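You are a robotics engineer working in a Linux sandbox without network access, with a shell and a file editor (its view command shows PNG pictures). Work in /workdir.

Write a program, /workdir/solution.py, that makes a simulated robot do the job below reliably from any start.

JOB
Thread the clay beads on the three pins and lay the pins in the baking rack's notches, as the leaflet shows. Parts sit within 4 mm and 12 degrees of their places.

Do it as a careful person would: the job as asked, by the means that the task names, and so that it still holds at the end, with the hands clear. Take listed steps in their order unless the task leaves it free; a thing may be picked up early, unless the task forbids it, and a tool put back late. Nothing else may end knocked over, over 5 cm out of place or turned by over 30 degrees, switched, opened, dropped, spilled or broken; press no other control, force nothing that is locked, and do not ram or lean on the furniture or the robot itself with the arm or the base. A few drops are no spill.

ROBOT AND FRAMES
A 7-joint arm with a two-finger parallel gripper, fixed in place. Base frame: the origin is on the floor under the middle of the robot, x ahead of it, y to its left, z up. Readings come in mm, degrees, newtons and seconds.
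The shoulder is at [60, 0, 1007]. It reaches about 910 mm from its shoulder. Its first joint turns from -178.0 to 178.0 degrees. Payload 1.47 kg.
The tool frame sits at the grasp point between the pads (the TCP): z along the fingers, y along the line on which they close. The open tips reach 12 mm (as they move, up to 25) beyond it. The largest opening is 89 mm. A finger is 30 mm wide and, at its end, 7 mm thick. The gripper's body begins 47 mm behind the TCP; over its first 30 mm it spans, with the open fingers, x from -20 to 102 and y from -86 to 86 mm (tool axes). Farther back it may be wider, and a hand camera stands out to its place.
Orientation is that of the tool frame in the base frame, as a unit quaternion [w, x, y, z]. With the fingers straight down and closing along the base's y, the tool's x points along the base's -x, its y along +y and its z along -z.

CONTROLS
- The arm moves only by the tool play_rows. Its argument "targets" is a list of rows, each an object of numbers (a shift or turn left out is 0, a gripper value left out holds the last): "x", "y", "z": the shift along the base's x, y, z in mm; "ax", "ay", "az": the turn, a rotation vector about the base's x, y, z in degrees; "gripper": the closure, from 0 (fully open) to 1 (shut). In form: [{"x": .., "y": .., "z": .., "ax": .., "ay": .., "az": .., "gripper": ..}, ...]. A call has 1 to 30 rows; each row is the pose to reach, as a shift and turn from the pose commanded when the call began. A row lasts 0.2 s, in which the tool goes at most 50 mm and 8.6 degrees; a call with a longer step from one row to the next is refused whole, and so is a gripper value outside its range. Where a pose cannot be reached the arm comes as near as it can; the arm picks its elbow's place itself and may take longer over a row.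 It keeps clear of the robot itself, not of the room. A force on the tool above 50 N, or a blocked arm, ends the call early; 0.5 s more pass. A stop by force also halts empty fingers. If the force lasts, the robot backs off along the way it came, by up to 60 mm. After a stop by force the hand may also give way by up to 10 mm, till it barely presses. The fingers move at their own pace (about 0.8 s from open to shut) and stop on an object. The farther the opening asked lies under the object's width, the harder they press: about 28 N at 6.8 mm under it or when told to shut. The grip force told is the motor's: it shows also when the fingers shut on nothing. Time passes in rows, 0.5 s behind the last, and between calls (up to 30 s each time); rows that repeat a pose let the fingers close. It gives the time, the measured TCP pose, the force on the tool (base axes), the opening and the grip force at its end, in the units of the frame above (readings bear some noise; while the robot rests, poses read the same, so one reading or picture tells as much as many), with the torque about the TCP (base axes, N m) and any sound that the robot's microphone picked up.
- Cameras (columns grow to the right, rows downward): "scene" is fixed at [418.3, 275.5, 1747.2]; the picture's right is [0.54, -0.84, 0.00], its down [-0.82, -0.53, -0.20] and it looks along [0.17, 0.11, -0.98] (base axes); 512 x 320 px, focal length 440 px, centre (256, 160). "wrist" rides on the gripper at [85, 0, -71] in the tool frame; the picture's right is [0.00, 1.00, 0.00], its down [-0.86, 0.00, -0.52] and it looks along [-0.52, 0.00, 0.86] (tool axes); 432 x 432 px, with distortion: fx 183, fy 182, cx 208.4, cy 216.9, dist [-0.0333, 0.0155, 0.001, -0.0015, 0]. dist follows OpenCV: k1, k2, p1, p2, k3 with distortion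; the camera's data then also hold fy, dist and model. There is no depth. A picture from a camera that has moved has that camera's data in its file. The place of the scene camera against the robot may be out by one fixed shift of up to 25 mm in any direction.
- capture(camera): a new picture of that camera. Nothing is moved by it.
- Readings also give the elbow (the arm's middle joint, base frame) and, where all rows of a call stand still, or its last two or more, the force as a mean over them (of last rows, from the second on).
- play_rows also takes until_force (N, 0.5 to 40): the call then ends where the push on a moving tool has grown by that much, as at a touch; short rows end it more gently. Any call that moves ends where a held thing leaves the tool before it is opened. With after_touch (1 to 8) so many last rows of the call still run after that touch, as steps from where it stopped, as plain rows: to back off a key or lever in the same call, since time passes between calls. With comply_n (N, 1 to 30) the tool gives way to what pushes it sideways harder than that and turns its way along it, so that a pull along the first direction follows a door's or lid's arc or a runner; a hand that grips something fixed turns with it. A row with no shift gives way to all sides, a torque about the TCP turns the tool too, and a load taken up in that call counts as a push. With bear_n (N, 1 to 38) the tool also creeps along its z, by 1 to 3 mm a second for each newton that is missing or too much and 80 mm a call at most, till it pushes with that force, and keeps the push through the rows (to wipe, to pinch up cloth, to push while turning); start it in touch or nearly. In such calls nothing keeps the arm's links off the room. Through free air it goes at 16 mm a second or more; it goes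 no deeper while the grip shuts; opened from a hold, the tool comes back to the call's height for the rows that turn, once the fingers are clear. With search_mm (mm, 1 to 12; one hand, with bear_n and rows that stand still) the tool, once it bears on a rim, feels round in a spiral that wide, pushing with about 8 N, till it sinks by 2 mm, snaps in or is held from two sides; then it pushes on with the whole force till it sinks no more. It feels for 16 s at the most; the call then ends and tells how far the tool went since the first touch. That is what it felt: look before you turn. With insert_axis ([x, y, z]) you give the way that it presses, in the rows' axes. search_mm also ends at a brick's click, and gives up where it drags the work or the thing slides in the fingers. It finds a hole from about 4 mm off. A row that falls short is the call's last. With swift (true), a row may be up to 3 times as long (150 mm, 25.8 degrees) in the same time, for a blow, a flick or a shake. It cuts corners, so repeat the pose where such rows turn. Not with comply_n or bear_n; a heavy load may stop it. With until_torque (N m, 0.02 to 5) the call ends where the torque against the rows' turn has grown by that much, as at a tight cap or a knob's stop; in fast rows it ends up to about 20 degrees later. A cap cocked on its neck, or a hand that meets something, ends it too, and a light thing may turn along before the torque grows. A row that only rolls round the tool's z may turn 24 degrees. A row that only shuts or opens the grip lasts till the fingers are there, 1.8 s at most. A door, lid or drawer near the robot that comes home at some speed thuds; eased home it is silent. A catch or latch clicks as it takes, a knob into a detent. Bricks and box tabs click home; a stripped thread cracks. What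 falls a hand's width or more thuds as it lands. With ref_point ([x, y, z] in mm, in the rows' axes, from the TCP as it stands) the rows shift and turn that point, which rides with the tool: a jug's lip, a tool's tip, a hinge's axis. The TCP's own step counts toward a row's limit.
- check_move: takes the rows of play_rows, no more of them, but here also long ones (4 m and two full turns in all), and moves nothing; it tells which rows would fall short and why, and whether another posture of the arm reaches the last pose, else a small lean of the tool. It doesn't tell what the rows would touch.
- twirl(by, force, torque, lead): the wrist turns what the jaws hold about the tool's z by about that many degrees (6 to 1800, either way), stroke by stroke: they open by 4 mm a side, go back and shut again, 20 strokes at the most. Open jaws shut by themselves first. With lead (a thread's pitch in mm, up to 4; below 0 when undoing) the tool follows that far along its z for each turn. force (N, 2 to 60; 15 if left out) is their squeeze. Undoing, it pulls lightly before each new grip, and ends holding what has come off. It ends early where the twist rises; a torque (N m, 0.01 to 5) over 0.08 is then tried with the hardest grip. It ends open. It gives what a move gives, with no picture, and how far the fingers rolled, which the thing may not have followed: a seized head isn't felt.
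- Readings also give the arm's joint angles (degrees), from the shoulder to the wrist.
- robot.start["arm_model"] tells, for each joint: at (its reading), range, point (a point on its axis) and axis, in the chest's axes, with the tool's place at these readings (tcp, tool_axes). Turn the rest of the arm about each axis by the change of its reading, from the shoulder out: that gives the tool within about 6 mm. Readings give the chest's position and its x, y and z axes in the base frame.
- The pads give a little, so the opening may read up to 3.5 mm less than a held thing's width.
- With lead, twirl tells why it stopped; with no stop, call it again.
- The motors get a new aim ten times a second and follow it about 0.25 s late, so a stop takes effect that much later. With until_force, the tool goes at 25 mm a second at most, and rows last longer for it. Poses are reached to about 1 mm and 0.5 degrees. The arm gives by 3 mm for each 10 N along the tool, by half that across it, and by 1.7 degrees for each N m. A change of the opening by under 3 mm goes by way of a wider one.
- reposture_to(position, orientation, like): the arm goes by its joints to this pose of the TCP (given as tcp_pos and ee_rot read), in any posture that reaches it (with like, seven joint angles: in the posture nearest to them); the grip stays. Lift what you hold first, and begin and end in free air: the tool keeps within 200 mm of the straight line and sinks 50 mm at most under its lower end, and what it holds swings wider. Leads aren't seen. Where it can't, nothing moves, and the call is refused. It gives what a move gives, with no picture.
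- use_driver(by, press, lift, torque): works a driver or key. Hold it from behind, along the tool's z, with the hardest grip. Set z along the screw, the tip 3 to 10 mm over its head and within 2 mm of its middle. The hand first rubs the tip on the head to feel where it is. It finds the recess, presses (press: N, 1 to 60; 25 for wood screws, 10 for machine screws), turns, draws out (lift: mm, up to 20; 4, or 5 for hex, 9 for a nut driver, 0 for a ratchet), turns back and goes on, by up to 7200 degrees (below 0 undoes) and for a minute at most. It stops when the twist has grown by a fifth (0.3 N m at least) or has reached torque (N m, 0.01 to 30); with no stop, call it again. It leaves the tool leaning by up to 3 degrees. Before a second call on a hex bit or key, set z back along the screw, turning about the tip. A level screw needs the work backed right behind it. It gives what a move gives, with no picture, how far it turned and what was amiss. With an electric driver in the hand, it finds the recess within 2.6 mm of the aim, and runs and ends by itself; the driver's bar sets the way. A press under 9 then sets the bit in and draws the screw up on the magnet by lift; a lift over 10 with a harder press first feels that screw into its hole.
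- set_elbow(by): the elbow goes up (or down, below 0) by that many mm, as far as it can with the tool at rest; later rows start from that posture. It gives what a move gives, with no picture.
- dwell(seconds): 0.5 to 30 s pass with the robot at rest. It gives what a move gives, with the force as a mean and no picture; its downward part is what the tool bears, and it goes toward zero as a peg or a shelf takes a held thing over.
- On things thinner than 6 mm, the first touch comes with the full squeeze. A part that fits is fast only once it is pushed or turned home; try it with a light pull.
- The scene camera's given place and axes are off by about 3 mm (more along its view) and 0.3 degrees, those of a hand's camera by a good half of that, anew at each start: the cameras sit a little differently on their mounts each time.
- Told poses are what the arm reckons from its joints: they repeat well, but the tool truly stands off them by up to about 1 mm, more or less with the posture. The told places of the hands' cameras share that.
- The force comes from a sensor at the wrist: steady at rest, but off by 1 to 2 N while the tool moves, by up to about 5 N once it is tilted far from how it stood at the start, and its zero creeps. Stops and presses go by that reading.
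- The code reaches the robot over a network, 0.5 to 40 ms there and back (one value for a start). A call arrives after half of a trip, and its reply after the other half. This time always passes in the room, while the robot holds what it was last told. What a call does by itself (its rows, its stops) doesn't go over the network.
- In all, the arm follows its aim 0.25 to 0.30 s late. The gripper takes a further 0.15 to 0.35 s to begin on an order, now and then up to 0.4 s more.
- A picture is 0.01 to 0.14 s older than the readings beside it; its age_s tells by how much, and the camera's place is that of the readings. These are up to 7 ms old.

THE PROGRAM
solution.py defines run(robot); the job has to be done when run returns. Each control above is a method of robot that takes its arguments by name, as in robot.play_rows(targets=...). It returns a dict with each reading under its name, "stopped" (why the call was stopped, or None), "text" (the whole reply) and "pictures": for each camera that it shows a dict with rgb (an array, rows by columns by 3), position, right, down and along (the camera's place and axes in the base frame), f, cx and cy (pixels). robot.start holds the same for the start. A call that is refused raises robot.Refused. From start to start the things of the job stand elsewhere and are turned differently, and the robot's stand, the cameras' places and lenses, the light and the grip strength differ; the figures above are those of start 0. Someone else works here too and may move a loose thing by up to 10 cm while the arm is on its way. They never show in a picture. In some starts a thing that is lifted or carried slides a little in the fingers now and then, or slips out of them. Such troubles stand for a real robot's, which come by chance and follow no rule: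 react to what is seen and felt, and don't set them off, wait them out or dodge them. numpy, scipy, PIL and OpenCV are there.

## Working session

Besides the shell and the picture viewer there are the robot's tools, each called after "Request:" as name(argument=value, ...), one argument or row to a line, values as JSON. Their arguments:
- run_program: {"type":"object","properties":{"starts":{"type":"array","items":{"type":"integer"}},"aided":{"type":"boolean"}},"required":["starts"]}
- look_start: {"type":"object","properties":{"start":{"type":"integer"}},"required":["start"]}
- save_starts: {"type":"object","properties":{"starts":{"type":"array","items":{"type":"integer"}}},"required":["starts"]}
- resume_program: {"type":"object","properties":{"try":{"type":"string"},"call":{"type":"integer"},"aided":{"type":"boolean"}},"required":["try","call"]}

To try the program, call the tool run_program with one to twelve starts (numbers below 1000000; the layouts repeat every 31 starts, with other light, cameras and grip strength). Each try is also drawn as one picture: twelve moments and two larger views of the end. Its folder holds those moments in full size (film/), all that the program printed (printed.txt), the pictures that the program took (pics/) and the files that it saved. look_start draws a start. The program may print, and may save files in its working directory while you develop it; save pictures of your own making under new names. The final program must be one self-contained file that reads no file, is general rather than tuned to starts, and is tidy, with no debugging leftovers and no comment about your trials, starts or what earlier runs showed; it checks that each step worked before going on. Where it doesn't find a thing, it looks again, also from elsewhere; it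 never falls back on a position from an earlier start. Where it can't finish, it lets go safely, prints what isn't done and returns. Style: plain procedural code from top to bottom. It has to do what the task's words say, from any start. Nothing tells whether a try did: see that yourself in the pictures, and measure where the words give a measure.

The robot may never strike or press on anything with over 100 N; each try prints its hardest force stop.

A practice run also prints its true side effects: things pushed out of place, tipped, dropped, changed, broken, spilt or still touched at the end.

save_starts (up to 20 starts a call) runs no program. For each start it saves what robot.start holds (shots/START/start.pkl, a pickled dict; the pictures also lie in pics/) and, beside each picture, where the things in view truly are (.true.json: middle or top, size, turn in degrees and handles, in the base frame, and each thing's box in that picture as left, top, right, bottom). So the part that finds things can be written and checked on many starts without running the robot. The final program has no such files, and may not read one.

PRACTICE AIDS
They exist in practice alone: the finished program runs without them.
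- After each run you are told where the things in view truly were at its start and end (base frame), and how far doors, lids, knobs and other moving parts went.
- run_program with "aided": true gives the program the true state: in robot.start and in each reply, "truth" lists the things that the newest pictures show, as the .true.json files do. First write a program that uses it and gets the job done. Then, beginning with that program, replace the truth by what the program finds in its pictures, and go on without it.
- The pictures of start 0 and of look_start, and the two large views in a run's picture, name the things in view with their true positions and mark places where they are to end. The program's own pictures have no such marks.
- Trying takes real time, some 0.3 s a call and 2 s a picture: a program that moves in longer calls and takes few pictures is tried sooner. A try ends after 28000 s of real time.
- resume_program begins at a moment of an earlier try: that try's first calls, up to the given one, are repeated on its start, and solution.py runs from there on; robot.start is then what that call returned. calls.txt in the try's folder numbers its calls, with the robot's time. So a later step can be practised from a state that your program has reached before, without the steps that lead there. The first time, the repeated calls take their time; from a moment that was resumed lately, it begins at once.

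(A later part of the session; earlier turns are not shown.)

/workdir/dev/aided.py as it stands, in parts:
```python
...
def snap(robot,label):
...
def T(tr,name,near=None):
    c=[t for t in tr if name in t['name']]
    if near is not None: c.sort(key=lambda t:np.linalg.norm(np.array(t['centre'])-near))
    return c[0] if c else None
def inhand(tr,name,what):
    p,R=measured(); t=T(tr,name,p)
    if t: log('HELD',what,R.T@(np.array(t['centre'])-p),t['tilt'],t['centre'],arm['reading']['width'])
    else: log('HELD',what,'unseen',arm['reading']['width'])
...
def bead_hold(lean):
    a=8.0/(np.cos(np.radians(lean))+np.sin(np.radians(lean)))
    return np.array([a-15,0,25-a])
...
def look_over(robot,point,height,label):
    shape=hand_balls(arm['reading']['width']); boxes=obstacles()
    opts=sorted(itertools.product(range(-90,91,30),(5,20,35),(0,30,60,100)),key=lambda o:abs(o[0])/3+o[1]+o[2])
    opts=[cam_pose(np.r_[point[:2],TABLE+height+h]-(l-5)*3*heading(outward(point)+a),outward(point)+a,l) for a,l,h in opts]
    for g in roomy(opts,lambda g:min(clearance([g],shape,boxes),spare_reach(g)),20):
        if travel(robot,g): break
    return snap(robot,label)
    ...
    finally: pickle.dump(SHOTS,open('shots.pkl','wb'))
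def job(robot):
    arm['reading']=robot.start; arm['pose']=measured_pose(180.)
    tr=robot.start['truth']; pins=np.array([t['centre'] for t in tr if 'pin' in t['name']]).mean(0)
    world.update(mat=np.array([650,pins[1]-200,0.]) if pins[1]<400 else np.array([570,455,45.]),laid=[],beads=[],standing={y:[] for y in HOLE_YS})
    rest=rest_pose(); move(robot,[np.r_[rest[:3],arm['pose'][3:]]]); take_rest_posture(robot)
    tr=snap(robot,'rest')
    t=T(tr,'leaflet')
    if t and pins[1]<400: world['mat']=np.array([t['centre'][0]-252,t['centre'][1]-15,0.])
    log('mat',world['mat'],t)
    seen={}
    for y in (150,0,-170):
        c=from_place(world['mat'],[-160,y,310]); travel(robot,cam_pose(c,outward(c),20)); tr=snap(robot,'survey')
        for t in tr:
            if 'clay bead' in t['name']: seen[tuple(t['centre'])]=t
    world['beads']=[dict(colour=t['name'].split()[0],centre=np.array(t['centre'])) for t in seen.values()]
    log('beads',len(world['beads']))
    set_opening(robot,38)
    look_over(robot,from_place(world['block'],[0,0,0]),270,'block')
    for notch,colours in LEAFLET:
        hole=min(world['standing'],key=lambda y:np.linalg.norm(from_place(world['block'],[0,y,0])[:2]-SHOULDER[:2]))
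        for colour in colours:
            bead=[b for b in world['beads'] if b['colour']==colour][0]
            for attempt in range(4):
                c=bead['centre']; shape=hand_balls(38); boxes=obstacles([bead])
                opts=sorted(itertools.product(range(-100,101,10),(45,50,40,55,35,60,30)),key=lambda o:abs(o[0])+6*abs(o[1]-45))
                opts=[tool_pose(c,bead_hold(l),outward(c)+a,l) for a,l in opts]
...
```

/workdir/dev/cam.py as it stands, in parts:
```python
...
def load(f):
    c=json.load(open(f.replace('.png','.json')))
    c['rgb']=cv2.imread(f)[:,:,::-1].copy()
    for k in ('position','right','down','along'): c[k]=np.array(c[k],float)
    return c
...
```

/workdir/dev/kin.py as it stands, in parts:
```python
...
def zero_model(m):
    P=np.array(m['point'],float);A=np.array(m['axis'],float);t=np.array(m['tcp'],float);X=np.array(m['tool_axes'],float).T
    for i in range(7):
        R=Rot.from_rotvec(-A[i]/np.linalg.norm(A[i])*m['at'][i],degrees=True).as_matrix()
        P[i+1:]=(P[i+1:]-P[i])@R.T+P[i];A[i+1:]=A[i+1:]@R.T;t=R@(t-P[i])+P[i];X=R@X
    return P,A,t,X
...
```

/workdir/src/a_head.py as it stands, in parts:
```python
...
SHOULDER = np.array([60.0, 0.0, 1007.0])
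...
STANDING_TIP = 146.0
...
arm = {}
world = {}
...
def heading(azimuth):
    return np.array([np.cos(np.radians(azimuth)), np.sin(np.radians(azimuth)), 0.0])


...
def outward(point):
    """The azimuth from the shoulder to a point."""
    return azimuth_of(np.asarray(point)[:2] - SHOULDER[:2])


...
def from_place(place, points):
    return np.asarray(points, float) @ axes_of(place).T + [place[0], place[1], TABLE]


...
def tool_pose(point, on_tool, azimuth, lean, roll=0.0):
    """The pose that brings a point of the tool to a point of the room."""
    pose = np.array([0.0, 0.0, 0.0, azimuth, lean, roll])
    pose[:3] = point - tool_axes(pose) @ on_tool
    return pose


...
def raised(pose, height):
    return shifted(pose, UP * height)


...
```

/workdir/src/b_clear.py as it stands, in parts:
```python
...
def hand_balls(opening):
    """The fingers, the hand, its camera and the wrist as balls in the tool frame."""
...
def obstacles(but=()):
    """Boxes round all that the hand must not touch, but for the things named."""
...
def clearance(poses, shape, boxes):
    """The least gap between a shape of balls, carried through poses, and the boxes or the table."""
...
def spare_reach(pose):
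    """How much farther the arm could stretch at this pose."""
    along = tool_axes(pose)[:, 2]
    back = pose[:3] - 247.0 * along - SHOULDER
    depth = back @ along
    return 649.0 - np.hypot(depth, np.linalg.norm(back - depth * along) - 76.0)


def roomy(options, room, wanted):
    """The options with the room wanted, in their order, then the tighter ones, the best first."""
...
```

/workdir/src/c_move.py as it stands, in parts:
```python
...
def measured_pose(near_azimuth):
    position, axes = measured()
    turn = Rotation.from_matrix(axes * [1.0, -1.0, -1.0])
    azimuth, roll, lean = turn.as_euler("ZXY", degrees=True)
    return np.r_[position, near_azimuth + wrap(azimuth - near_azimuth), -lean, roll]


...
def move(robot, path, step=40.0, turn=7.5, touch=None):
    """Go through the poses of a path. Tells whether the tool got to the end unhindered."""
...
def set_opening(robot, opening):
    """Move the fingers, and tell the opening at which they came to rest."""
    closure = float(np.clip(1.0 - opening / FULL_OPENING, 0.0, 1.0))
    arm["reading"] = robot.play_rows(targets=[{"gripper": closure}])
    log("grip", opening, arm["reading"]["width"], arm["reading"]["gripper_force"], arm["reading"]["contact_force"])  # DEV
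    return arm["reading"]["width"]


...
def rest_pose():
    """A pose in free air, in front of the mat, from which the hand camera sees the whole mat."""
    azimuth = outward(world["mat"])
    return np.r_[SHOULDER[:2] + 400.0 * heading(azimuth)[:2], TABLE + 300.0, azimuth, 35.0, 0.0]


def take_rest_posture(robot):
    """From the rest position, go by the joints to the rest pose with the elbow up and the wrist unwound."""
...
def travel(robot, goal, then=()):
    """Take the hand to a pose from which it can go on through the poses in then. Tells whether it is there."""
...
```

```bash
cd /workdir; for s in 0 2 6 9; do echo == $s; grep -E "MOVED|THREAD False|LAY F|NO |LOST|SLID|MISSED|BLOCK|  is|HELD (lift|over) |try lay" runs/008_start$s/printed.txt | cut -c1-200; echo settle $(grep -c settle runs/008_start$s/printed.txt) repost $(grep -c reposture runs/008_start$s/printed.txt); done; grep -n -A8 "HELD lift " runs/008_start6/printed.txt | cut -c1-260 | head -12
```

```text
== 0
92 try lay 85 0 0 0 16.0
101 HELD lift [-69.5, -0.7, 17.7] 1 [383.0, 568.0, 848.0] 3.7
113 HELD over [-72.4, -0.1, 15.8] 90 [460.0, 299.0, 821.0] 3.7
115 LAY False 20.66
213 try lay 85 0 0 0 16.0
223 HELD lift [-69.7, -1.0, 17.2] 0 [429.0, 588.0, 848.0] 3.7
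234 HELD over [-72.8, -0.3, 16.0] 90 [444.0, 348.0, 821.0] 3.7
330 try lay 85 0 0 0 16.0
340 HELD lift [-69.6, -0.5, 18.1] 0 [475.0, 609.0, 848.0] 3.7
351 HELD over [-73.8, -0.0, 15.0] 90 [431.0, 395.0, 822.0] 3.7
settle 7 repost 7
== 2
72 try lay 80 0 -15 0 16.0
87 HELD lift [-68.6, -0.3, 26.6] 0 [572.0, 165.0, 848.0] 3.4
98 HELD over [-69.0, 0.3, 26.7] 90 [661.0, 70.0, 820.0] 3.4
150 MISSED
152 MOVED bead missed [421.0, -203.0, 750.0] {'name': 'yellow clay bead', 'centre': [455.0, -165.0, 750.0], 'size': [21.0, 20.0, 20.0], 'yaw': -98.0, 'tilt': 0, 'foot_top_z': [740.0, 760.0]}
195 try lay 85 0 0 0 16.0
206 HELD lift [-69.8, -0.2, 17.7] 0 [621.0, 165.0, 848.0] 3.4
217 HELD over [-69.2, -0.4, 17.9] 90 [611.0, 75.0, 820.0] 3.4
301 try lay 85 0 0 0 16.0
316 HELD lift [-69.7, 0.5, 18.3] 0 [672.0, 165.0, 848.0] 3.4
326 HELD over [-70.0, 0.2, 18.0] 89 [561.0, 79.0, 818.0] 3.4
settle 0 repost 3
== 6
73 try lay 85 0 0 0 16.0
84 HELD lift [-69.9, -0.3, 17.0] 0 [579.0, -73.0, 848.0] 3.6
91 HELD over [-69.1, -0.2, 18.2] 79 [522.0, -30.0, 940.0] 3.6
96 LAY False 173.76
165 MOVED bead hover green [562.0, -412.0, 750.0] {'name': 'green clay bead', 'centre': [545.0, -463.0, 750.0], 'size': [21.0, 20.0, 20.0], 'yaw': -141.0, 'tilt': 0, 'foot_top_z': [740.0, 760.0]}
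165 MOVED target [562.0, -412.0, 750.0] {'name': 'green clay bead', 'centre': [545.0, -463.0, 750.0], 'size': [21.0, 20.0, 20.0], 'yaw': -141.0, 'tilt': 0, 'foot_top_z': [740.0, 760.0]}
186 try lay 85 0 0 0 16.0
197 HELD lift [-69.4, 0.1, 17.7] 0 [624.0, -50.0, 848.0] 3.6
210 HELD over [-69.8, 0.5, 21.3] 86 [620.0, -223.0, 815.0] 3.6
296 try lay 85 0 0 0 16.0
308 HELD lift [-68.6, -0.5, 17.3] 0 [668.0, -27.0, 849.0] 3.6
313 HELD over [-69.2, 0.3, 17.2] 79 [523.0, 14.0, 941.0] 3.6
318 LAY False 174.06
settle 8 repost 3
== 9
81 try lay 90 0 0 0 16.0
92 HELD lift [-70.0, -1.1, 12.8] 0 [660.0, 62.0, 848.0] 3.7
103 HELD over [-70.4, -0.2, 13.1] 89 [749.0, -38.0, 819.0] 3.7
196 try lay 85 0 0 0 16.0
213 HELD lift [-69.6, 0.1, 18.2] 0 [711.0, 63.0, 848.0] 3.7
222 HELD over [-69.7, 0.1, 18.1] 90 [699.0, -45.0, 819.0] 3.7
314 try lay 85 0 0 0 16.0
326 HELD lift [-70.0, -0.2, 18.8] 0 [761.0, 66.0, 848.0] 3.7
336 HELD over [-70.0, -0.7, 18.2] 90 [651.0, -51.0, 819.0] 3.7
settle 5 repost 2
81:84 HELD lift [-69.9, -0.3, 17.0] 0 [579.0, -73.0, 848.0] 3.6
82-88 move [575.0, -72.1, 965.0, -31.8, 5.0, 0.0] [-0.1, 0.2, 0.3, 0.1, 0.1, 0.0] None [-154.9, -60.0, 97.6, 66.9, -119.6, -90.2, 170.6] [-0.1, -0.1, -0.1] 3.6
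83-89 settle [-1.2, -0.7, -0.7, 111.8, 0.2, 0.0]
84-91 move [575.0, -72.1, 965.0, -151.2, 5.0, 0.0] [-1.2, -0.6, -0.6, 111.9, 0.2, 0.0] None [-154.1, -65.3, 89.3, 67.8, -112.4, -94.5, 175.3] [0.1, 0.0, -0.3] 3.6
85-91 HELD over [-69.1, -0.2, 18.2] 79 [522.0, -30.0, 940.0] 3.6
86-92 settle [33.7, 182.6, 157.4, 153.0, 10.3, -0.0]
87-93 move [539.2, -256.4, 805.6, -193.0, -5.0, 0.0] [33.7, 182.6, 157.4, 153.0, 10.3, -0.0] None [-154.0, -65.4, 89.2, 68.4, -112.4, -94.3, 175.6] [-0.3, -0.1, -0.2] 3.6
88-94 settle [7.4, 53.5, 50.6, 45.3, 3.3, 0.3]
89-96 move [562.5, -130.0, 908.7, -87.1, 2.1, -0.0] [7.6, 53.4, 50.7, 45.3, 3.4, 0.2] None [-153.1, -66.8, 86.9, 70.8, -110.6, -94.7, 175.4] [-0.1, -0.1, 0.0] 3.6
--
185:197 HELD lift [-69.4, 0.1, 17.7] 0 [624.0, -50.0, 848.0] 3.6
186-202 move [578.0, -45.9, 965.0, -28.6, 5.0, 0.0] [-0.2, -0.5, -0.2, -0.1, -0.1, -0.1] None [-1.9, 6.4, -2.5, 110.8, -2.0, 58.3, 25.1] [0.2, -0.6, -0.1] 3.6
```

```bash
cd /workdir && cat dev/kin.py; python - <<'E'
import pickle,re
s=pickle.load(open('shots/6/start.pkl','rb')); m=s['arm_model']
for j in m['joints']: print(j)
print({k:v for k,v in m.items() if k!='joints'})
for l in open('runs/008_start6/printed.txt').read().split('\n')[:84]:
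    g=re.findall(r'\[[^\]]*\]',l)
    if ' move ' in l: print(l.split()[0],[round(x) for x in eval(g[0])],[round(x) for x in eval(g[2])])
E
sed -n '/^113 HELD over/,+6p' runs/008_start0/printed.txt | cut -c1-330
```

```text
import numpy as np,pickle
from scipy.spatial.transform import Rotation as Rot
def zero_model(m):
    P=np.array(m['point'],float);A=np.array(m['axis'],float);t=np.array(m['tcp'],float);X=np.array(m['tool_axes'],float).T
    for i in range(7):
        R=Rot.from_rotvec(-A[i]/np.linalg.norm(A[i])*m['at'][i],degrees=True).as_matrix()
        P[i+1:]=(P[i+1:]-P[i])@R.T+P[i];A[i+1:]=A[i+1:]@R.T;t=R@(t-P[i])+P[i];X=R@X
    return P,A,t,X
if __name__=='__main__':
    np.set_printoptions(precision=2,suppress=True)
    for s in (0,1,32):
        d=pickle.load(open(f'shots/{s}/start.pkl','rb'));print(*zero_model(d['arm_model']),sep='\n')
    for s in range(40):
        d=pickle.load(open(f'shots/{s}/start.pkl','rb'));w=d['pictures']['wrist'];print(s,d['joint angles'],d['ee_rot'],w['f'],w['fy'],w['cx'],w['cy'],w['dist'],w['rgb'].shape)
113 HELD over [-72.4, -0.1, 15.8] 90 [460.0, 299.0, 821.0] 3.7
114 move [389.1, 277.9, 805.6, 197.0, -5.0, 0.0] [0.9, 0.5, 1.0, 0.0, -0.1, 0.2] None [-109.5, -34.0, 139.5, 106.7, -151.8, -44.8, -0.9] [0.6, 0.1, 2.2] 3.7
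115 move [389.1, 277.9, 786.6, 197.0, -5.0, 0.0] [0.4, 0.4, 19.7, 0.0, -0.1, 0.1] stopped in row 2: the force on the tool changed by as much as was asked; the commanded pose now lies on the row's line, as far along as the tool got [-109.3, -33.9, 139.2, 106.9, -151.4, -44.7, -1.3] [-0.6, 0.9, 0.3] 3.7
115 LAY False 20.66
116 grip 20 20.1 0.2 [0.0, 0.4, -0.2]
117 move [389.1, 277.9, 830.6, 197.0, -5.0, 0.0] [-0.5, -0.2, -0.0, 0.0, -0.1, 0.1] None [-107.0, -32.0, 136.5, 106.2, -152.8, -47.6, -0.3] [0.2, 0.5, -0.2] 20.1
118 grip 32 31.9 0.1 [0.1, 0.4, -0.1]Traceback (most recent call last):
  File "<stdin>", line 3, in <module>
KeyError: 'joints'
```

```bash
cd /workdir && python - <<'E'
import pickle,re,sys,numpy as np
sys.path.insert(0,'dev')
from kin import zero_model
np.set_printoptions(precision=1,suppress=True)
s=pickle.load(open('shots/6/start.pkl','rb')); m=s['arm_model']
print(m['range']); print(*zero_model(m),sep='\n')
for l in open('runs/008_start6/printed.txt').read().split('\n')[:84]:
    g=re.findall(r'\[[^\]]*\]',l)
    if ' move ' in l: print(l.split()[0],*[round(x) for x in eval(g[0])],'|',*[round(x) for x in eval(g[2])])
E
```

```text
[[-175.0, 175.0], [-116.0, 118.0], [-175.0, 175.0], [-3.0, 181.0], [-175.0, 175.0], [-95.0, 178.0], [-175.0, 175.0]]
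[[ 60.    0.    0. ]
 [ 60.    0.    0. ]
 [ 60.   -0.  292.9]
 [112.6  -0.  293. ]
 [ 35.2   0.  635.4]
 [ 35.2   0.  635.4]
 [-40.8   0.1 732.4]]
[[ 0.  0.  1.]
 [ 0.  1.  0.]
 [ 0. -0.  1.]
 [ 0.  1. -0.]
 [ 0.  0.  1.]
 [ 0.  1. -0.]
 [ 0.  0.  1.]]
[-40.8   0.1 882.2]
[[-1. -0.  0.]
 [ 0. -1.  0.]
 [ 0.  0.  1.]]
1 428 -156 1040 180 0 0 | -106 -44 60 118 37 88 124
6 436 -88 954 -13 20 0 | -16 -29 3 154 2 36 -2
7 442 -222 954 -30 20 0 | -26 -17 -4 143 -2 33 2
9 450 -381 954 -44 20 0 | -32 3 -12 123 1 34 -1
13 546 -43 932 -5 5 0 | -12 2 7 122 0 51 0
16 634 -381 820 -34 45 0 | -35 39 4 111 11 -16 -11
17 634 -381 795 -34 45 0 | -36 43 5 110 10 -18 -11
18 634 -381 770 -34 45 0 | -36 47 5 109 9 -21 -11
21 634 -381 820 -34 45 0 | -35 39 4 111 10 -16 -11
24 490 -88 931 42 45 0 | -124 62 97 146 -38 32 -42
25 555 -160 931 42 45 0 | -111 64 90 127 -35 38 -49
26 574 -78 922 42 45 0 | -103 58 88 133 -37 27 -40
30 574 -78 834 42 45 0 | -95 60 72 134 -43 16 -42
33 490 -88 931 42 45 0 | -124 62 98 146 -38 32 -42
35 498 -44 820 -6 45 0 | -53 21 52 163 19 -45 -24
36 498 -44 795 -6 45 0 | -48 30 47 161 20 -51 -28
38 498 -44 770 -6 45 0 | -46 38 44 159 19 -57 -31
40 498 -44 820 -6 45 0 | -53 21 52 163 20 -45 -24
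42 490 -88 931 42 45 0 | -123 68 97 146 -46 35 -36
44 555 -160 931 42 45 0 | -110 70 91 126 -42 42 -44
45 574 -78 922 42 45 0 | -104 64 88 132 -47 30 -33
48 574 -78 854 42 45 0 | -99 65 77 133 -53 22 -34
51 490 -88 931 42 45 0 | -123 68 97 146 -46 35 -36
54 573 -348 820 -4 45 0 | -92 50 49 118 -56 -3 -4
54 573 -348 795 -4 45 0 | -87 51 43 117 -56 -7 -3
56 573 -348 770 -4 45 0 | -83 52 38 115 -56 -10 -3
59 573 -348 820 -4 45 0 | -92 49 49 118 -55 -3 -4
61 490 -88 931 42 45 0 | -123 68 97 145 -46 36 -36
62 555 -160 931 42 45 0 | -110 70 91 126 -43 42 -44
64 574 -78 922 42 45 0 | -103 64 88 132 -48 31 -33
66 574 -78 874 42 45 0 | -100 65 81 133 -52 25 -34
69 490 -88 931 42 45 0 | -123 68 97 146 -46 36 -36
70 555 -160 931 42 45 0 | -110 70 91 126 -43 42 -44
73 535 -192 862 -22 5 0 | -85 30 68 119 -38 50 26
76 518 -64 914 -8 85 0 | -128 -67 119 159 10 -94 58
81 568 -71 889 -8 85 0 | -132 -71 122 148 12 -88 57
84 568 -71 919 -8 85 0 | -130 -67 117 150 8 -87 57
88 575 -72 965 -32 5 0 | -155 -60 98 67 -120 -90 171
91 575 -72 965 -151 5 0 | -154 -65 89 68 -112 -94 175
```

```bash
cd /workdir && cat > src/z_dev.py <<'E'


LOG = []
def log(*a):
    LOG.append(' '.join(['%.0f'%arm['reading']['time_s']]+[str(np.round(x,1).tolist() if isinstance(x,np.ndarray) else (round(x,2) if isinstance(x,float) else x)) for x in a]))
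    open('log.txt','a').write(LOG[-1]+'\n')
E
python - <<'E'
s=open('/workdir/dev/aided.py').read()
head=s[:s.index("def job(robot):")]
open('/workdir/dev/common.py','w').write(head)
body=s[s.index("def job(robot):"):]
pre=body[:body.index("    look_over(robot,from_place(world['block']")]
open('/workdir/dev/t7.py','w').write(head+pre+'''
    def elbow(by):
        arm['reading']=robot.set_elbow(by=by); log('elbow',by,arm['reading']['joint angles'],arm['reading']['elbow'],measured_pose(arm['pose'][3])-arm['pose'],arm['reading']['stopped'],arm['reading']['text'][-200:])
    tip=from_place(world['block'],[0,0,STANDING_TIP+60])
    for a in (50,-50):
        travel(robot,tool_pose(tip,bead_hold(45),outward(tip)+a,45)); log(arm['reading']['elbow']); elbow(300); elbow(300)
    travel(robot,rest_pose()); elbow(300); take_rest_posture(robot)
    spot=np.r_[SHOULDER[:2]+430*heading(outward(world['mat'])+8)[:2],750]
    for k,colour in enumerate(('white','orange','blue')):
        bead=[b for b in world['beads'] if b['colour']==colour][0]; c=bead['centre']
        def grab(c,azs,lean,but):
            shape=hand_balls(38); boxes=obstacles(but)
            opts=[tool_pose(c,bead_hold(lean),a,lean) for a in azs]
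            room=lambda g:min(clearance([raised(g,h) for h in (0,12,25,45,70)],shape,boxes),spare_reach(g)-5,spare_reach(raised(g,70))-5)
            for g in roomy(opts,room,8):
                if travel(robot,raised(g,50),[g]): return g
        g=grab(c,[outward(c)+a for a in (0,-30,30,-60,60)],60,[bead])
        if g is None: log('no 60'); continue
        snap(robot,'hover60 '+colour); move(robot,[raised(g,20)]); move(robot,[g],step=5,touch=5); set_opening(robot,0); move(robot,[raised(g,50)])
        world['beads']=[b for b in world['beads'] if b is not bead]
        inhand(snap(robot,'lifted60 '+colour),colour+' clay bead','lifted')
        spots=[from_place(world['mat'],[x,y,10.3]) for x in ((-200,) if k!=1 else (-120,-80)) for y in (0,60,-60,120,-120,180)]
        for spot in spots:
            p=tool_pose(spot,bead_hold(60),outward(spot)+20*k,-30)
            log('spot',spot,clearance([p],hand_balls(38),obstacles()),spare_reach(p))
            if clearance([p],hand_balls(38),obstacles())>3 and min(np.linalg.norm(b['centre']-spot) for b in world['beads'])>50 and travel(robot,raised(p,60),[p]): break
        inhand(snap(robot,'held-30 '+colour),colour+' clay bead','turned')
        move(robot,[raised(p,12)]); log('down',move(robot,[p],step=4,touch=4)); set_opening(robot,38); move(robot,[raised(p,60)])
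        t=T(snap(robot,'put '+colour),colour+' clay bead',spot); log('PUT',spot,t)
        t=T(look_over(robot,spot,170,'lying '+colour),colour+' clay bead',spot); log('LYING',t)
        bead['centre']=np.array(t['centre']); world['beads'].append(bead)
        travel(robot,rest_pose()); snap(robot,'rest')
        if k==2:
            g=grab(bead['centre'],[p[3]],60,[bead]); snap(robot,'hoverlying '+colour)
            move(robot,[raised(g,20)]); move(robot,[g],step=5,touch=5); set_opening(robot,0); move(robot,[raised(g,50)]); world['beads'].pop()
            inhand(snap(robot,'liftedlying '+colour),colour+' clay bead','lifted')
            travel(robot,raised(p,60),[p]); move(robot,[raised(p,12)]); log('down',move(robot,[p],step=4,touch=4)); set_opening(robot,38); move(robot,[raised(p,60)])
            t=T(snap(robot,'put '+colour),colour+' clay bead',spot); log('UP',spot,t)
''')
E
cat src/a_head.py src/b_clear.py src/c_move.py src/z_dev.py dev/t7.py > solution.py; python -c "import solution"; sed -n '/^92 try lay/,/^113 HELD/p' runs/008_start0/printed.txt | cut -c1-220; grep -h -B1 -A1 settle runs/008_start9/printed.txt | cut -c1-200
```

```text
92 try lay 85 0 0 0 16.0
92 check every row is in reach
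94 move [353.7, 514.1, 914.1, 60.3, 85.0, 0.0] [-0.2, -0.8, -0.1, -0.0, -0.3, -0.2] None [-69.5, -64.8, 120.9, 134.9, 5.3, -77.5, 51.0] [1.8, -1.0, 1.3] 38.1
96 grip 20 20.1 0.1 [1.6, -0.7, 0.8]
99 move [378.5, 557.6, 889.1, 60.3, 85.0, 0.0] [0.8, 0.3, 0.0, -0.1, -0.3, -0.1] None [-74.9, -70.7, 123.6, 122.3, 7.3, -72.2, 51.3] [1.4, -0.7, 0.8] 20.1
100 grip 0 3.7 25.2 [1.7, -0.8, 1.0]
101 move [378.5, 557.6, 919.1, 60.3, 85.0, 0.0] [-0.2, -0.1, -0.3, 0.1, -0.1, 0.4] None [-73.4, -66.5, 120.9, 124.5, 3.9, -71.1, 51.9] [1.5, -0.5, 0.2] 3.7
101 HELD lift [-69.5, -0.7, 17.7] 1 [383.0, 568.0, 848.0] 3.7
106 move [318.0, 451.5, 965.0, 84.0, 5.0, 0.0] [0.5, 0.1, 0.2, -0.1, 0.1, -0.1] None [-93.2, -50.2, 117.3, 64.9, -132.9, -83.9, 128.9] [0.3, 0.2, -0.5] 3.7
110 move [325.1, 434.1, 951.6, 197.0, 4.0, 0.0] [-0.9, 0.5, 0.1, 0.2, -0.1, -0.0] None [-107.4, -49.3, 142.9, 55.0, -150.8, -86.7, 25.4] [0.4, 0.2, -0.2] 3.7
113 move [389.1, 277.9, 830.6, 197.0, -5.0, 0.0] [0.6, -0.3, -0.1, 0.0, 0.0, 0.0] None [-106.6, -32.5, 135.5, 105.9, -152.0, -48.1, -0.9] [0.6, 0.1, -0.3] 3.7
113 HELD over [-72.4, -0.1, 15.8] 90 [460.0, 299.0, 821.0] 3.7
39 check every row is in reach
42 settle [-0.5, 1.3, -0.8, 0.1, -0.1, -0.0]
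44 move [452.7, -194.9, 820.3, -26.4, 45.0, 0.0] [-0.3, 0.1, -0.4, 0.1, -0.1, -0.1] None [-85.8, 32.0, 68.0, 161.5, 32.0, -49.6, -40.8] [0.3, 0.2, -0.1] 38.0
--
135 HELD side [-9.0, -0.3, 19.4] 1 [632.0, 33.0, 911.0] 20.0
137 settle [-7.1, 4.1, -0.3, -0.1, 0.1, -0.2]
138 move [707.8, -27.8, 931.3, 55.5, 45.0, 0.0] [-7.4, 4.8, -0.3, 0.1, 0.2, -0.0] None [-14.2, 69.9, -23.0, 26.2, -113.2, -79.7, 94.3] [0.3, -0.1, -0.1] 20.0
--
158 HELD side [-8.6, -0.2, 20.1] 0 [632.0, 34.0, 911.0] 20.0
160 settle [-7.9, 4.3, -0.3, -0.0, -0.0, 0.1]
161 move [707.8, -27.8, 931.3, 55.5, 45.0, 0.0] [-7.8, 4.5, -0.2, 0.0, 0.1, 0.1] None [-13.5, 69.1, -24.4, 28.2, -112.0, -79.7, 93.4] [0.3, 0.5, 0.2] 20.0
--
180 HELD side [-9.0, -0.1, 19.1] 1 [631.0, 34.0, 911.0] 20.5
182 settle [-7.9, 6.0, -0.1, 0.2, 0.0, -0.1]
183 move [707.8, -27.8, 931.3, 55.5, 45.0, -0.0] [-7.8, 6.0, 0.2, 0.2, 0.0, -0.1] None [-14.8, 68.6, -17.7, 27.8, -118.5, -78.2, 94.3] [0.1, 0.2, -0.2] 20.5
--
190 ON {'name': 'green clay bead', 'centre': [711.0, 63.0, 849.0], 'size': [21.0, 20.0, 20.0], 'yaw': -3.0, 'tilt': 0, 'foot_top_z': [839.0, 859.0]}
191 settle [-7.9, 5.1, 0.0, -0.3, -0.0, 0.2]
193 move [707.8, -27.8, 931.3, 55.5, 45.0, 0.0] [-7.7, 5.0, -0.2, -0.3, -0.0, 0.2] None [-15.9, 69.2, -13.3, 26.0, -122.6, -77.7, 96.1] [0.2, 0.4, 0.1] 38.0
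```

Request:
run_program(
  starts=[6],
  aided=true,
)

```text
start 6: the program ran to its end; ended at 109 s after 112 calls; force stops 1, the hardest at 50 N; side effects: cane cap medium was pushed out of place; picture: runs/009_start6/film.png
truly, at the start (base frame, mm): steel baking rack middle [608.0, -221.0, 763.0], turned 167.0 degrees; baking pin middle [579.0, -73.0, 818.0], turned -63.0 degrees; red clay bead middle [464.0, -132.0, 750.0], turned 34.0 degrees; white clay bead middle [580.0, -348.0, 750.0], turned -153.0 degrees; red clay bead middle [376.0, -121.0, 750.0], turned -92.0 degrees; baking pin middle [624.0, -50.0, 818.0], turned -63.0 degrees; blue clay bead middle [485.0, -233.0, 750.0], turned 92.0 degrees; yellow clay bead middle [419.0, -309.0, 750.0], turned 94.0 degrees; green clay bead middle [562.0, -412.0, 750.0], turned -140.0 degrees; baking pin middle [668.0, -28.0, 818.0], turned -63.0 degrees; orange clay bead middle [640.0, -385.0, 750.0], turned 150.0 degrees; purple clay bead middle [505.0, -45.0, 750.0], turned -18.0 degrees; white clay bead middle [502.0, -333.0, 750.0], turned -40.0 degrees; drilled pin block middle [624.0, -50.0, 754.0], turned -63.0 degrees; medium red clay log middle [625.0, 158.0, 760.0], turned 40.0 degrees; dark green clay log middle [541.0, 209.0, 760.0], turned -110.0 degrees
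truly, at the end (base frame, mm): steel baking rack middle [549.0, 26.0, 763.0], turned -179.0 degrees; baking pin middle [526.0, 140.0, 818.0], turned -89.0 degrees; red clay bead middle [464.0, -132.0, 750.0], turned 34.0 degrees; white clay bead middle [449.0, -372.0, 750.0], turned -129.0 degrees; red clay bead middle [376.0, -121.0, 750.0], turned -92.0 degrees; baking pin middle [576.0, 142.0, 818.0], turned -89.0 degrees; blue clay bead middle [433.0, -242.0, 750.0], turned 83.0 degrees; yellow clay bead middle [419.0, -309.0, 750.0], turned 94.0 degrees; green clay bead middle [562.0, -412.0, 750.0], turned -140.0 degrees; baking pin middle [626.0, 143.0, 818.0], turned -89.0 degrees; orange clay bead middle [580.0, -75.0, 750.0], turned 110.0 degrees; purple clay bead middle [491.0, -37.0, 750.0], turned 7.0 degrees; white clay bead middle [502.0, -333.0, 750.0], turned -40.0 degrees; bead leaflet middle [853.0, -146.0, 873.0], turned -89.0 degrees; drilled pin block middle [576.0, 142.0, 754.0], turned -88.0 degrees
```

```bash
cd /workdir && grep -v "check every" runs/009_start6/log.txt | cut -c1-250 | sed -n 8,200p | grep -v " spot " | cut -c1-215
```

```text
11 grip 38 38.0 0.1 [0.9, -0.1, 0.4]
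15 move [619.0, -55.0, 966.3, 44.9, 45.0, 0.0] [-0.3, -1.2, 0.0, 0.2, -0.0, -0.2] None [-12.2, 6.7, -4.9, 119.5, 59.7, 47.1, -102.5] [-0.3, -0.8, 0.1] 38.0
15 [143.0, -23.2, 1291.7]
16 elbow 300 [-12.2, 6.7, -4.9, 119.5, 59.7, 47.1, -102.5] [143.0, -23.2, 1291.7] [-0.2, -0.8, 0.0, 0.1, -0.0, -0.2] None 7, 47.1, -102.5]
elbow: [143.0, -23.2, 1291.7]
out of reach, approached as far as the arm can: row 1
chest position: [-0.0, 0.1, 1007.0]
chest axes: [[1.0, 0.0, 0.0], [0.0, 1.0, 0.0], [0.0, 0.0, 1.0]]
17 elbow 300 [-12.2, 6.7, -4.9, 119.5, 59.7, 47.1, -102.5] [143.0, -23.2, 1291.7] [-0.2, -0.8, 0.0, 0.1, -0.0, -0.2] None 7, 47.1, -102.5]
elbow: [143.0, -23.2, 1291.7]
out of reach, approached as far as the arm can: row 1
chest position: [-0.0, 0.1, 1007.0]
chest axes: [[1.0, 0.0, 0.0], [0.0, 1.0, 0.0], [0.0, 0.0, 1.0]]
21 move [620.0, -44.2, 966.3, -55.1, 45.0, 0.0] [0.1, -0.8, 0.5, -0.2, 0.1, 0.1] None [83.2, 65.2, -92.0, 121.2, 45.4, 37.7, 31.7] [1.0, -1.3, 1.0] 38.0
21 [143.0, 257.1, 1130.9]
24 elbow 300 [67.7, 14.0, -65.4, 121.2, -45.1, 37.3, 93.9] [139.1, 67.1, 1285.9] [0.3, -0.5, -0.0, -0.1, 0.0, 0.2] None 45.1, 37.3, 93.9]
elbow: [139.1, 67.1, 1285.9]
out of reach, approached as far as the arm can: row 1
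chest position: [-0.0, 0.1, 1007.0]
chest axes: [[1.0, 0.0, 0.0], [0.0, 1.0, 0.0], [0.0, 0.0, 1.0]]
25 elbow 300 [34.5, 7.5, -29.2, 120.0, -55.5, 43.7, 99.9] [143.0, 25.9, 1292.1] [0.3, -0.2, 0.1, 0.0, -0.0, 0.1] None 55.5, 43.7, 99.9]
elbow: [143.0, 25.9, 1292.1]
out of reach, approached as far as the arm can: row 1
chest position: [-0.0, 0.1, 1007.0]
chest axes: [[1.0, 0.0, 0.0], [0.0, 1.0, 0.0], [0.0, 0.0, 1.0]]
28 move [428.2, -156.2, 1040.0, -23.0, 35.0, 0.0] [1.0, 0.4, -0.1, 0.1, -0.0, 0.2] None [25.8, -53.5, -40.5, 149.5, -53.7, 48.8, 39.1] [0.7, -0.7, 0.7] 38.0
29 elbow 300 [-3.9, -41.7, -18.1, 152.8, -23.1, 33.9, 17.0] [-98.0, -6.1, 1259.0] [0.8, 0.3, 0.2, 0.1, -0.0, 0.2] None 23.1, 33.9, 17.0]
elbow: [-98.0, -6.1, 1259.0]
out of reach, approached as far as the arm can: row 1
chest position: [-0.0, 0.1, 1007.0]
chest axes: [[1.0, 0.0, 0.0], [0.0, 1.0, 0.0], [0.0, 0.0, 1.0]]
30 reposture [429.0, -156.5, 1039.8, -22.9, 34.9, 0.2] None [-22.6, -39.9, -0.5, 153.6, -0.1, 31.3, 0.0]
33 move [568.0, -347.2, 817.5, -3.8, 60.0, 0.0] [-0.2, -0.1, 0.6, -0.2, 0.1, -0.2] None [79.3, -64.1, -118.7, 127.8, -9.6, -20.1, -62.1] [0.7, -1.6, 0.6] 38.0
34 move [568.0, -347.2, 787.5, -3.8, 60.0, 0.0] [-0.4, 0.2, 0.4, -0.0, 0.1, -0.2] None [80.8, -68.7, -121.2, 126.0, -11.6, -21.7, -64.1] [1.4, -1.8, 0.9] 38.0
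35 move [568.0, -347.2, 767.5, -3.8, 60.0, 0.0] [-0.0, 0.3, 0.3, -0.0, 0.1, -0.2] None [81.7, -71.8, -122.7, 124.5, -13.0, -22.4, -65.4] [1.2, -1.6, 0.9] 38.0
37 grip 0 20.0 27.7 [1.1, -1.6, 1.1]
38 move [568.0, -347.2, 817.5, -3.8, 60.0, 0.0] [-0.1, -0.2, -0.1, -0.1, 0.0, -0.1] None [79.4, -64.1, -118.8, 127.7, -9.9, -20.1, -61.9] [0.9, -1.1, 0.6] 20.0
38 HELD lifted [-9.9, -0.3, 19.7] 0 [580.0, -348.0, 799.0] 20.0
41 move [462.7, -382.3, 822.3, -43.5, -30.0, 0.0] [-0.2, 0.2, 0.2, -0.1, 0.2, -0.1] None [122.3, -56.4, -153.3, 59.3, -18.6, 98.5, 9.8] [-0.8, -0.3, -0.8] 20.0
41 HELD turned [-8.9, -0.2, 19.5] 90 [450.0, -370.0, 810.0] 20.0
42 move [462.7, -382.3, 774.3, -43.5, -30.0, 0.0] [0.0, 0.2, -0.3, -0.1, 0.2, -0.1] None [120.4, -60.8, -150.3, 61.0, -22.4, 93.9, 11.4] [-0.5, -0.2, -1.2] 20.0
44 move [462.7, -382.3, 762.3, -43.5, -30.0, 0.0] [0.2, 0.1, 7.2, 0.0, 0.2, -0.0] stopped in row 3: the force on the tool changed by as much as was asked; the commanded pose now lies on the row's line, as far along 
44 down False
45 grip 38 37.7 0.0 [-1.0, 0.1, -1.2]
46 move [462.7, -382.3, 822.3, -43.5, -30.0, 0.0] [-0.7, 0.3, -0.7, -0.0, 0.0, 0.0] None [119.7, -57.8, -147.9, 59.1, -22.5, 99.4, 11.6] [-0.9, -0.3, -1.0] 37.7
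46 PUT [450.0, -370.2, 750.3] {'name': 'white clay bead', 'centre': [449.0, -372.0, 750.0], 'size': [21.0, 20.0, 20.0], 'yaw': -129.0, 'tilt': 94, 'foot_top_z': [735.0, 764.0]}
48 move [393.1, -316.2, 831.9, -43.5, 5.0, 0.0] [-0.1, 0.1, -0.7, 0.0, -0.3, -0.1] None [91.0, -10.6, -134.6, 133.9, -13.4, 34.7, 9.8] [0.1, 0.1, 0.2] 37.7
48 LYING {'name': 'white clay bead', 'centre': [449.0, -372.0, 750.0], 'size': [21.0, 20.0, 20.0], 'yaw': -129.0, 'tilt': 94, 'foot_top_z': [735.0, 764.0]}
50 move [428.2, -156.2, 1040.0, -23.0, 35.0, 0.0] [-0.4, 0.3, 0.4, 0.0, -0.5, 0.0] None [122.0, 46.4, -148.8, 151.0, 40.4, 40.7, -29.6] [1.3, -0.6, 0.9] 37.7
53 move [628.0, -384.3, 817.5, -3.6, 60.0, 0.0] [-0.3, -0.4, -0.7, -0.1, -0.1, 0.1] None [117.7, -42.8, -151.7, 99.8, 106.5, 20.4, -144.2] [1.2, -0.9, 0.8] 37.7
54 settle [0.4, -1.1, 1.2, -0.1, -0.0, 0.1]
55 move [628.0, -384.3, 787.5, -3.6, 60.0, 0.0] [0.1, 0.2, 0.3, -0.1, -0.1, 0.1] None [117.8, -46.8, -151.9, 98.1, 109.4, 20.8, -149.4] [0.9, -1.3, 0.9] 37.7
57 move [628.0, -384.3, 767.5, -3.6, 60.0, 0.0] [0.5, 0.4, 0.0, -0.1, -0.1, 0.1] None [119.0, -49.3, -153.7, 96.8, 111.3, 22.1, -151.9] [1.3, -1.5, 0.9] 37.7
58 grip 0 20.0 28.0 [1.4, -1.2, 1.1]
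59 move [628.0, -384.3, 817.5, -3.6, 60.0, 0.0] [-0.0, 0.5, -0.6, 0.1, -0.1, 0.2] None [118.1, -42.6, -152.1, 99.9, 106.6, 20.5, -144.0] [1.0, -1.1, 1.3] 20.0
59 HELD lifted [-8.6, -0.5, 18.8] 0 [640.0, -384.0, 800.0] 20.0
59 HELD turned [-8.6, 0.5, 18.9] 0 [640.0, -385.0, 800.0] 20.0
62 move [587.1, -66.6, 774.3, 12.2, -30.0, 0.0] [11.4, -18.6, 27.4, -0.7, 3.9, -0.5] stopped in row 13: the force on the tool passed its limit at 50 N (the readings are from after the stop); the commanded pose is no
64 move [587.1, -66.6, 762.3, 12.2, -30.0, 0.0] [10.9, -17.4, 35.9, -0.7, 3.7, -0.5] stopped in row 3: the force on the tool changed by as much as was asked; the commanded pose now lies on the row's line, as far alo
64 down False
65 grip 38 37.2 0.0 [-0.3, -3.2, -0.7]
66 move [587.1, -66.6, 822.3, 12.2, -30.0, 0.0] [0.3, -1.0, 0.4, -0.2, 0.1, 0.1] None [158.1, -49.2, -151.7, 72.9, -25.3, 93.4, -3.2] [0.2, -0.3, -0.6] 37.7
66 MOVED rack put orange [608.0, -221.0, 167.0] [549.0, 26.0, -179.0]
66 MOVED block put orange [624.0, -50.0, -63.0] [576.0, 142.0, -88.0]
66 PUT [570.0, -70.2, 750.3] {'name': 'orange clay bead', 'centre': [580.0, -75.0, 750.0], 'size': [21.0, 20.0, 20.0], 'yaw': 110.0, 'tilt': 94, 'foot_top_z': [735.0, 764.0]}
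68 move [492.2, -59.5, 831.9, -7.8, 5.0, 0.0] [-0.1, 0.2, -0.1, 0.2, -0.3, 0.1] None [124.2, -5.3, -132.3, 138.9, -6.8, 33.0, 4.9] [0.5, -0.1, 0.1] 37.7
68 MOVED bead lying orange [505.0, -45.0, 750.0] {'name': 'purple clay bead', 'centre': [491.0, -37.0, 750.0], 'size': [21.0, 20.0, 20.0], 'yaw': 7.0, 'tilt': 0, 'foot_top_z': [740.0, 760.0]}
68 LYING {'name': 'orange clay bead', 'centre': [580.0, -75.0, 750.0], 'size': [21.0, 20.0, 20.0], 'yaw': 110.0, 'tilt': 94, 'foot_top_z': [735.0, 764.0]}
70 move [428.2, -156.2, 1040.0, -23.0, 35.0, 0.0] [-0.2, 0.5, 0.2, 0.2, -0.0, -0.2] None [132.4, 43.3, -156.9, 152.4, 29.7, 35.8, -22.0] [0.3, -0.8, 0.1] 37.7
72 settle [-27.0, 41.4, 128.1, 3.1, -14.6, 0.1]
73 move [474.5, -227.2, 817.5, -28.7, 60.0, 0.0] [-27.1, 41.4, 128.2, 3.1, -14.6, 0.1] None [163.8, 20.4, -176.1, 161.9, 53.6, -10.2, -42.9] [1.5, -1.4, 0.8] 37.7
75 move [478.8, -222.7, 817.5, -58.7, 60.0, 0.0] [-0.2, -0.4, -0.1, 0.2, -0.2, -0.5] None [146.7, -41.0, -148.8, 142.3, 55.3, -75.1, -14.4] [2.0, -1.1, 0.7] 37.7
76 move [478.8, -222.7, 787.5, -58.7, 60.0, 0.0] [-0.2, 0.1, 0.2, 0.3, -0.1, -0.0] None [147.4, -47.7, -150.8, 140.2, 51.4, -78.7, -11.6] [2.4, -1.5, 0.8] 37.7
78 move [478.8, -222.7, 767.5, -58.7, 60.0, 0.0] [0.0, 0.1, 0.1, 0.3, -0.1, -0.0] None [148.9, -51.6, -153.1, 138.5, 49.5, -79.8, -9.7] [2.3, -1.0, 0.8] 37.7
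79 grip 0 20.0 27.7 [2.0, -1.2, 0.8]
80 move [478.8, -222.7, 817.5, -58.7, 60.0, 0.0] [-0.4, 0.4, -0.5, 0.3, -0.1, -0.0] None [147.0, -41.1, -149.0, 142.5, 54.9, -75.3, -13.6] [2.4, -1.2, 0.6] 20.0
80 HELD lifted [-8.4, -0.0, 19.4] 0 [485.0, -233.0, 800.0] 20.0
80 check would fall short: row 8, 9 (row 8: joint 6, 7 at its end (1 is at the shoulder); short by 4.0 mm and 14.0 degrees; another posture of the arm reaches the last pose)
82 move [428.2, -156.2, 1040.0, -23.0, 35.0, 0.0] [-0.0, 0.5, -0.2, -0.2, 0.1, -0.1] None [121.7, 46.8, -148.2, 151.3, 41.3, 40.3, -30.0] [0.9, -1.4, 0.4] 20.0
82 reposture refused it found no way there; nothing moved
83 move [428.2, -156.2, 1040.0, -23.0, 35.0, 0.0] [0.4, 0.3, -0.2, -0.1, 0.0, 0.0] None [121.7, 46.8, -148.2, 151.3, 41.3, 40.1, -30.0] [1.1, -1.2, 0.7] 20.0
86 move [467.3, -248.0, 822.3, 7.3, -30.0, 0.0] [0.5, -1.0, 0.1, 0.1, 0.0, -0.0] None [123.8, -38.8, -139.8, 96.3, -35.6, 85.2, -10.5] [-0.7, -0.3, -0.5] 20.0
86 HELD turned [-9.3, -0.3, 19.7] 90 [450.0, -251.0, 810.0] 20.0
87 move [467.3, -248.0, 774.3, 7.3, -30.0, 0.0] [-0.1, -0.1, 0.5, 0.1, 0.0, 0.1] None [125.4, -43.2, -142.5, 97.4, -37.9, 80.3, -8.5] [-0.1, -0.4, -1.0] 20.0
88 move [467.3, -248.0, 762.3, 7.3, -30.0, 0.0] [0.1, 0.3, 7.1, 0.1, 0.0, 0.1] stopped in row 4: the force on the tool changed by as much as was asked; the commanded pose now lies on the row's line, as far along as 
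88 down False
89 grip 38 37.7 0.0 [-0.1, 0.3, -0.9]
90 move [467.3, -248.0, 822.3, 7.3, -30.0, 0.0] [-0.6, 0.1, -0.0, 0.1, 0.0, 0.1] None [123.1, -38.9, -138.9, 96.7, -36.0, 85.2, -10.3] [-0.3, -0.3, -0.2] 37.7
90 PUT [450.0, -250.2, 750.3] {'name': 'blue clay bead', 'centre': [450.0, -247.0, 750.0], 'size': [21.0, 20.0, 20.0], 'yaw': 92.0, 'tilt': 94, 'foot_top_z': [735.0, 764.0]}
92 move [383.9, -207.9, 831.9, -32.7, 5.0, 0.0] [0.1, -0.3, 0.1, -0.2, -0.1, -0.2] None [95.9, 8.5, -127.4, 149.2, 12.4, 31.8, -8.9] [0.1, -0.2, 0.4] 37.7
92 LYING {'name': 'blue clay bead', 'centre': [450.0, -247.0, 750.0], 'size': [21.0, 20.0, 20.0], 'yaw': 92.0, 'tilt': 94, 'foot_top_z': [735.0, 764.0]}
94 move [428.2, -156.2, 1040.0, -23.0, 35.0, 0.0] [0.4, 0.1, 0.3, -0.1, -0.1, -0.1] None [123.8, 45.7, -150.0, 151.3, 38.6, 39.3, -28.1] [1.0, -1.1, 0.9] 37.7
96 move [438.1, -248.5, 817.5, 7.3, 60.0, 0.0] [1.0, -0.4, 0.2, -0.2, -0.1, -0.1] None [105.2, -11.5, -155.3, 146.4, 106.6, 45.8, -156.1] [0.4, -1.8, 0.4] 37.7
97 move [438.1, -248.5, 787.5, 7.3, 60.0, 0.0] [-0.1, 0.2, -0.4, -0.2, -0.1, -0.1] None [100.8, -18.8, -151.6, 144.5, 108.7, 44.0, -163.1] [0.7, -1.3, 0.9] 37.7
98 move [438.1, -248.5, 767.5, 7.3, 60.0, 0.0] [-0.2, 0.2, -0.4, -0.2, -0.1, -0.1] None [100.7, -23.5, -152.1, 142.9, 109.9, 43.4, -167.2] [0.9, -1.4, 1.0] 37.7
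100 grip 0 20.0 28.0 [0.8, -2.0, 0.8]
101 move [438.1, -248.5, 817.5, 7.3, 60.0, 0.0] [-0.5, -0.1, 0.2, 0.2, 0.3, -0.0] None [97.5, -12.4, -148.1, 146.3, 105.5, 44.8, -156.5] [0.6, -1.4, 0.4] 20.0
101 HELD lifted [-8.3, 0.0, 19.1] 94 [450.0, -247.0, 801.0] 20.0
104 move [467.3, -248.0, 822.3, 7.3, -30.0, 0.0] [-0.8, -0.4, 0.5, -0.3, 0.0, -0.1] None [132.2, -34.9, -151.1, 97.3, -29.4, 81.9, -14.3] [-0.2, 0.0, -0.8] 20.0
105 move [467.3, -248.0, 774.3, 7.3, -30.0, 0.0] [0.7, 0.1, -0.5, -0.2, 0.0, -0.1] None [130.2, -41.0, -148.9, 97.7, -34.0, 78.0, -10.7] [-0.2, -0.4, -1.1] 20.0
106 move [467.3, -248.0, 762.3, 7.3, -30.0, 0.0] [0.1, -0.2, 7.2, -0.2, 0.0, -0.1] stopped in row 3: the force on the tool changed by as much as was asked; the commanded pose now lies on the row's line, as far along
106 down False
108 grip 38 38.0 0.0 [0.2, 0.2, -0.7]
109 move [467.3, -248.0, 822.3, 7.3, -30.0, 0.0] [-0.3, 0.0, -0.3, -0.1, -0.1, 0.2] None [127.8, -36.9, -145.3, 96.7, -32.4, 83.6, -12.5] [0.2, -0.7, -1.1] 38.0
109 UP [450.0, -250.2, 750.3] {'name': 'blue clay bead', 'centre': [433.0, -242.0, 750.0], 'size': [21.0, 20.0, 20.0], 'yaw': 83.0, 'tilt': 85, 'foot_top_z': [739.0, 760.0]}
```

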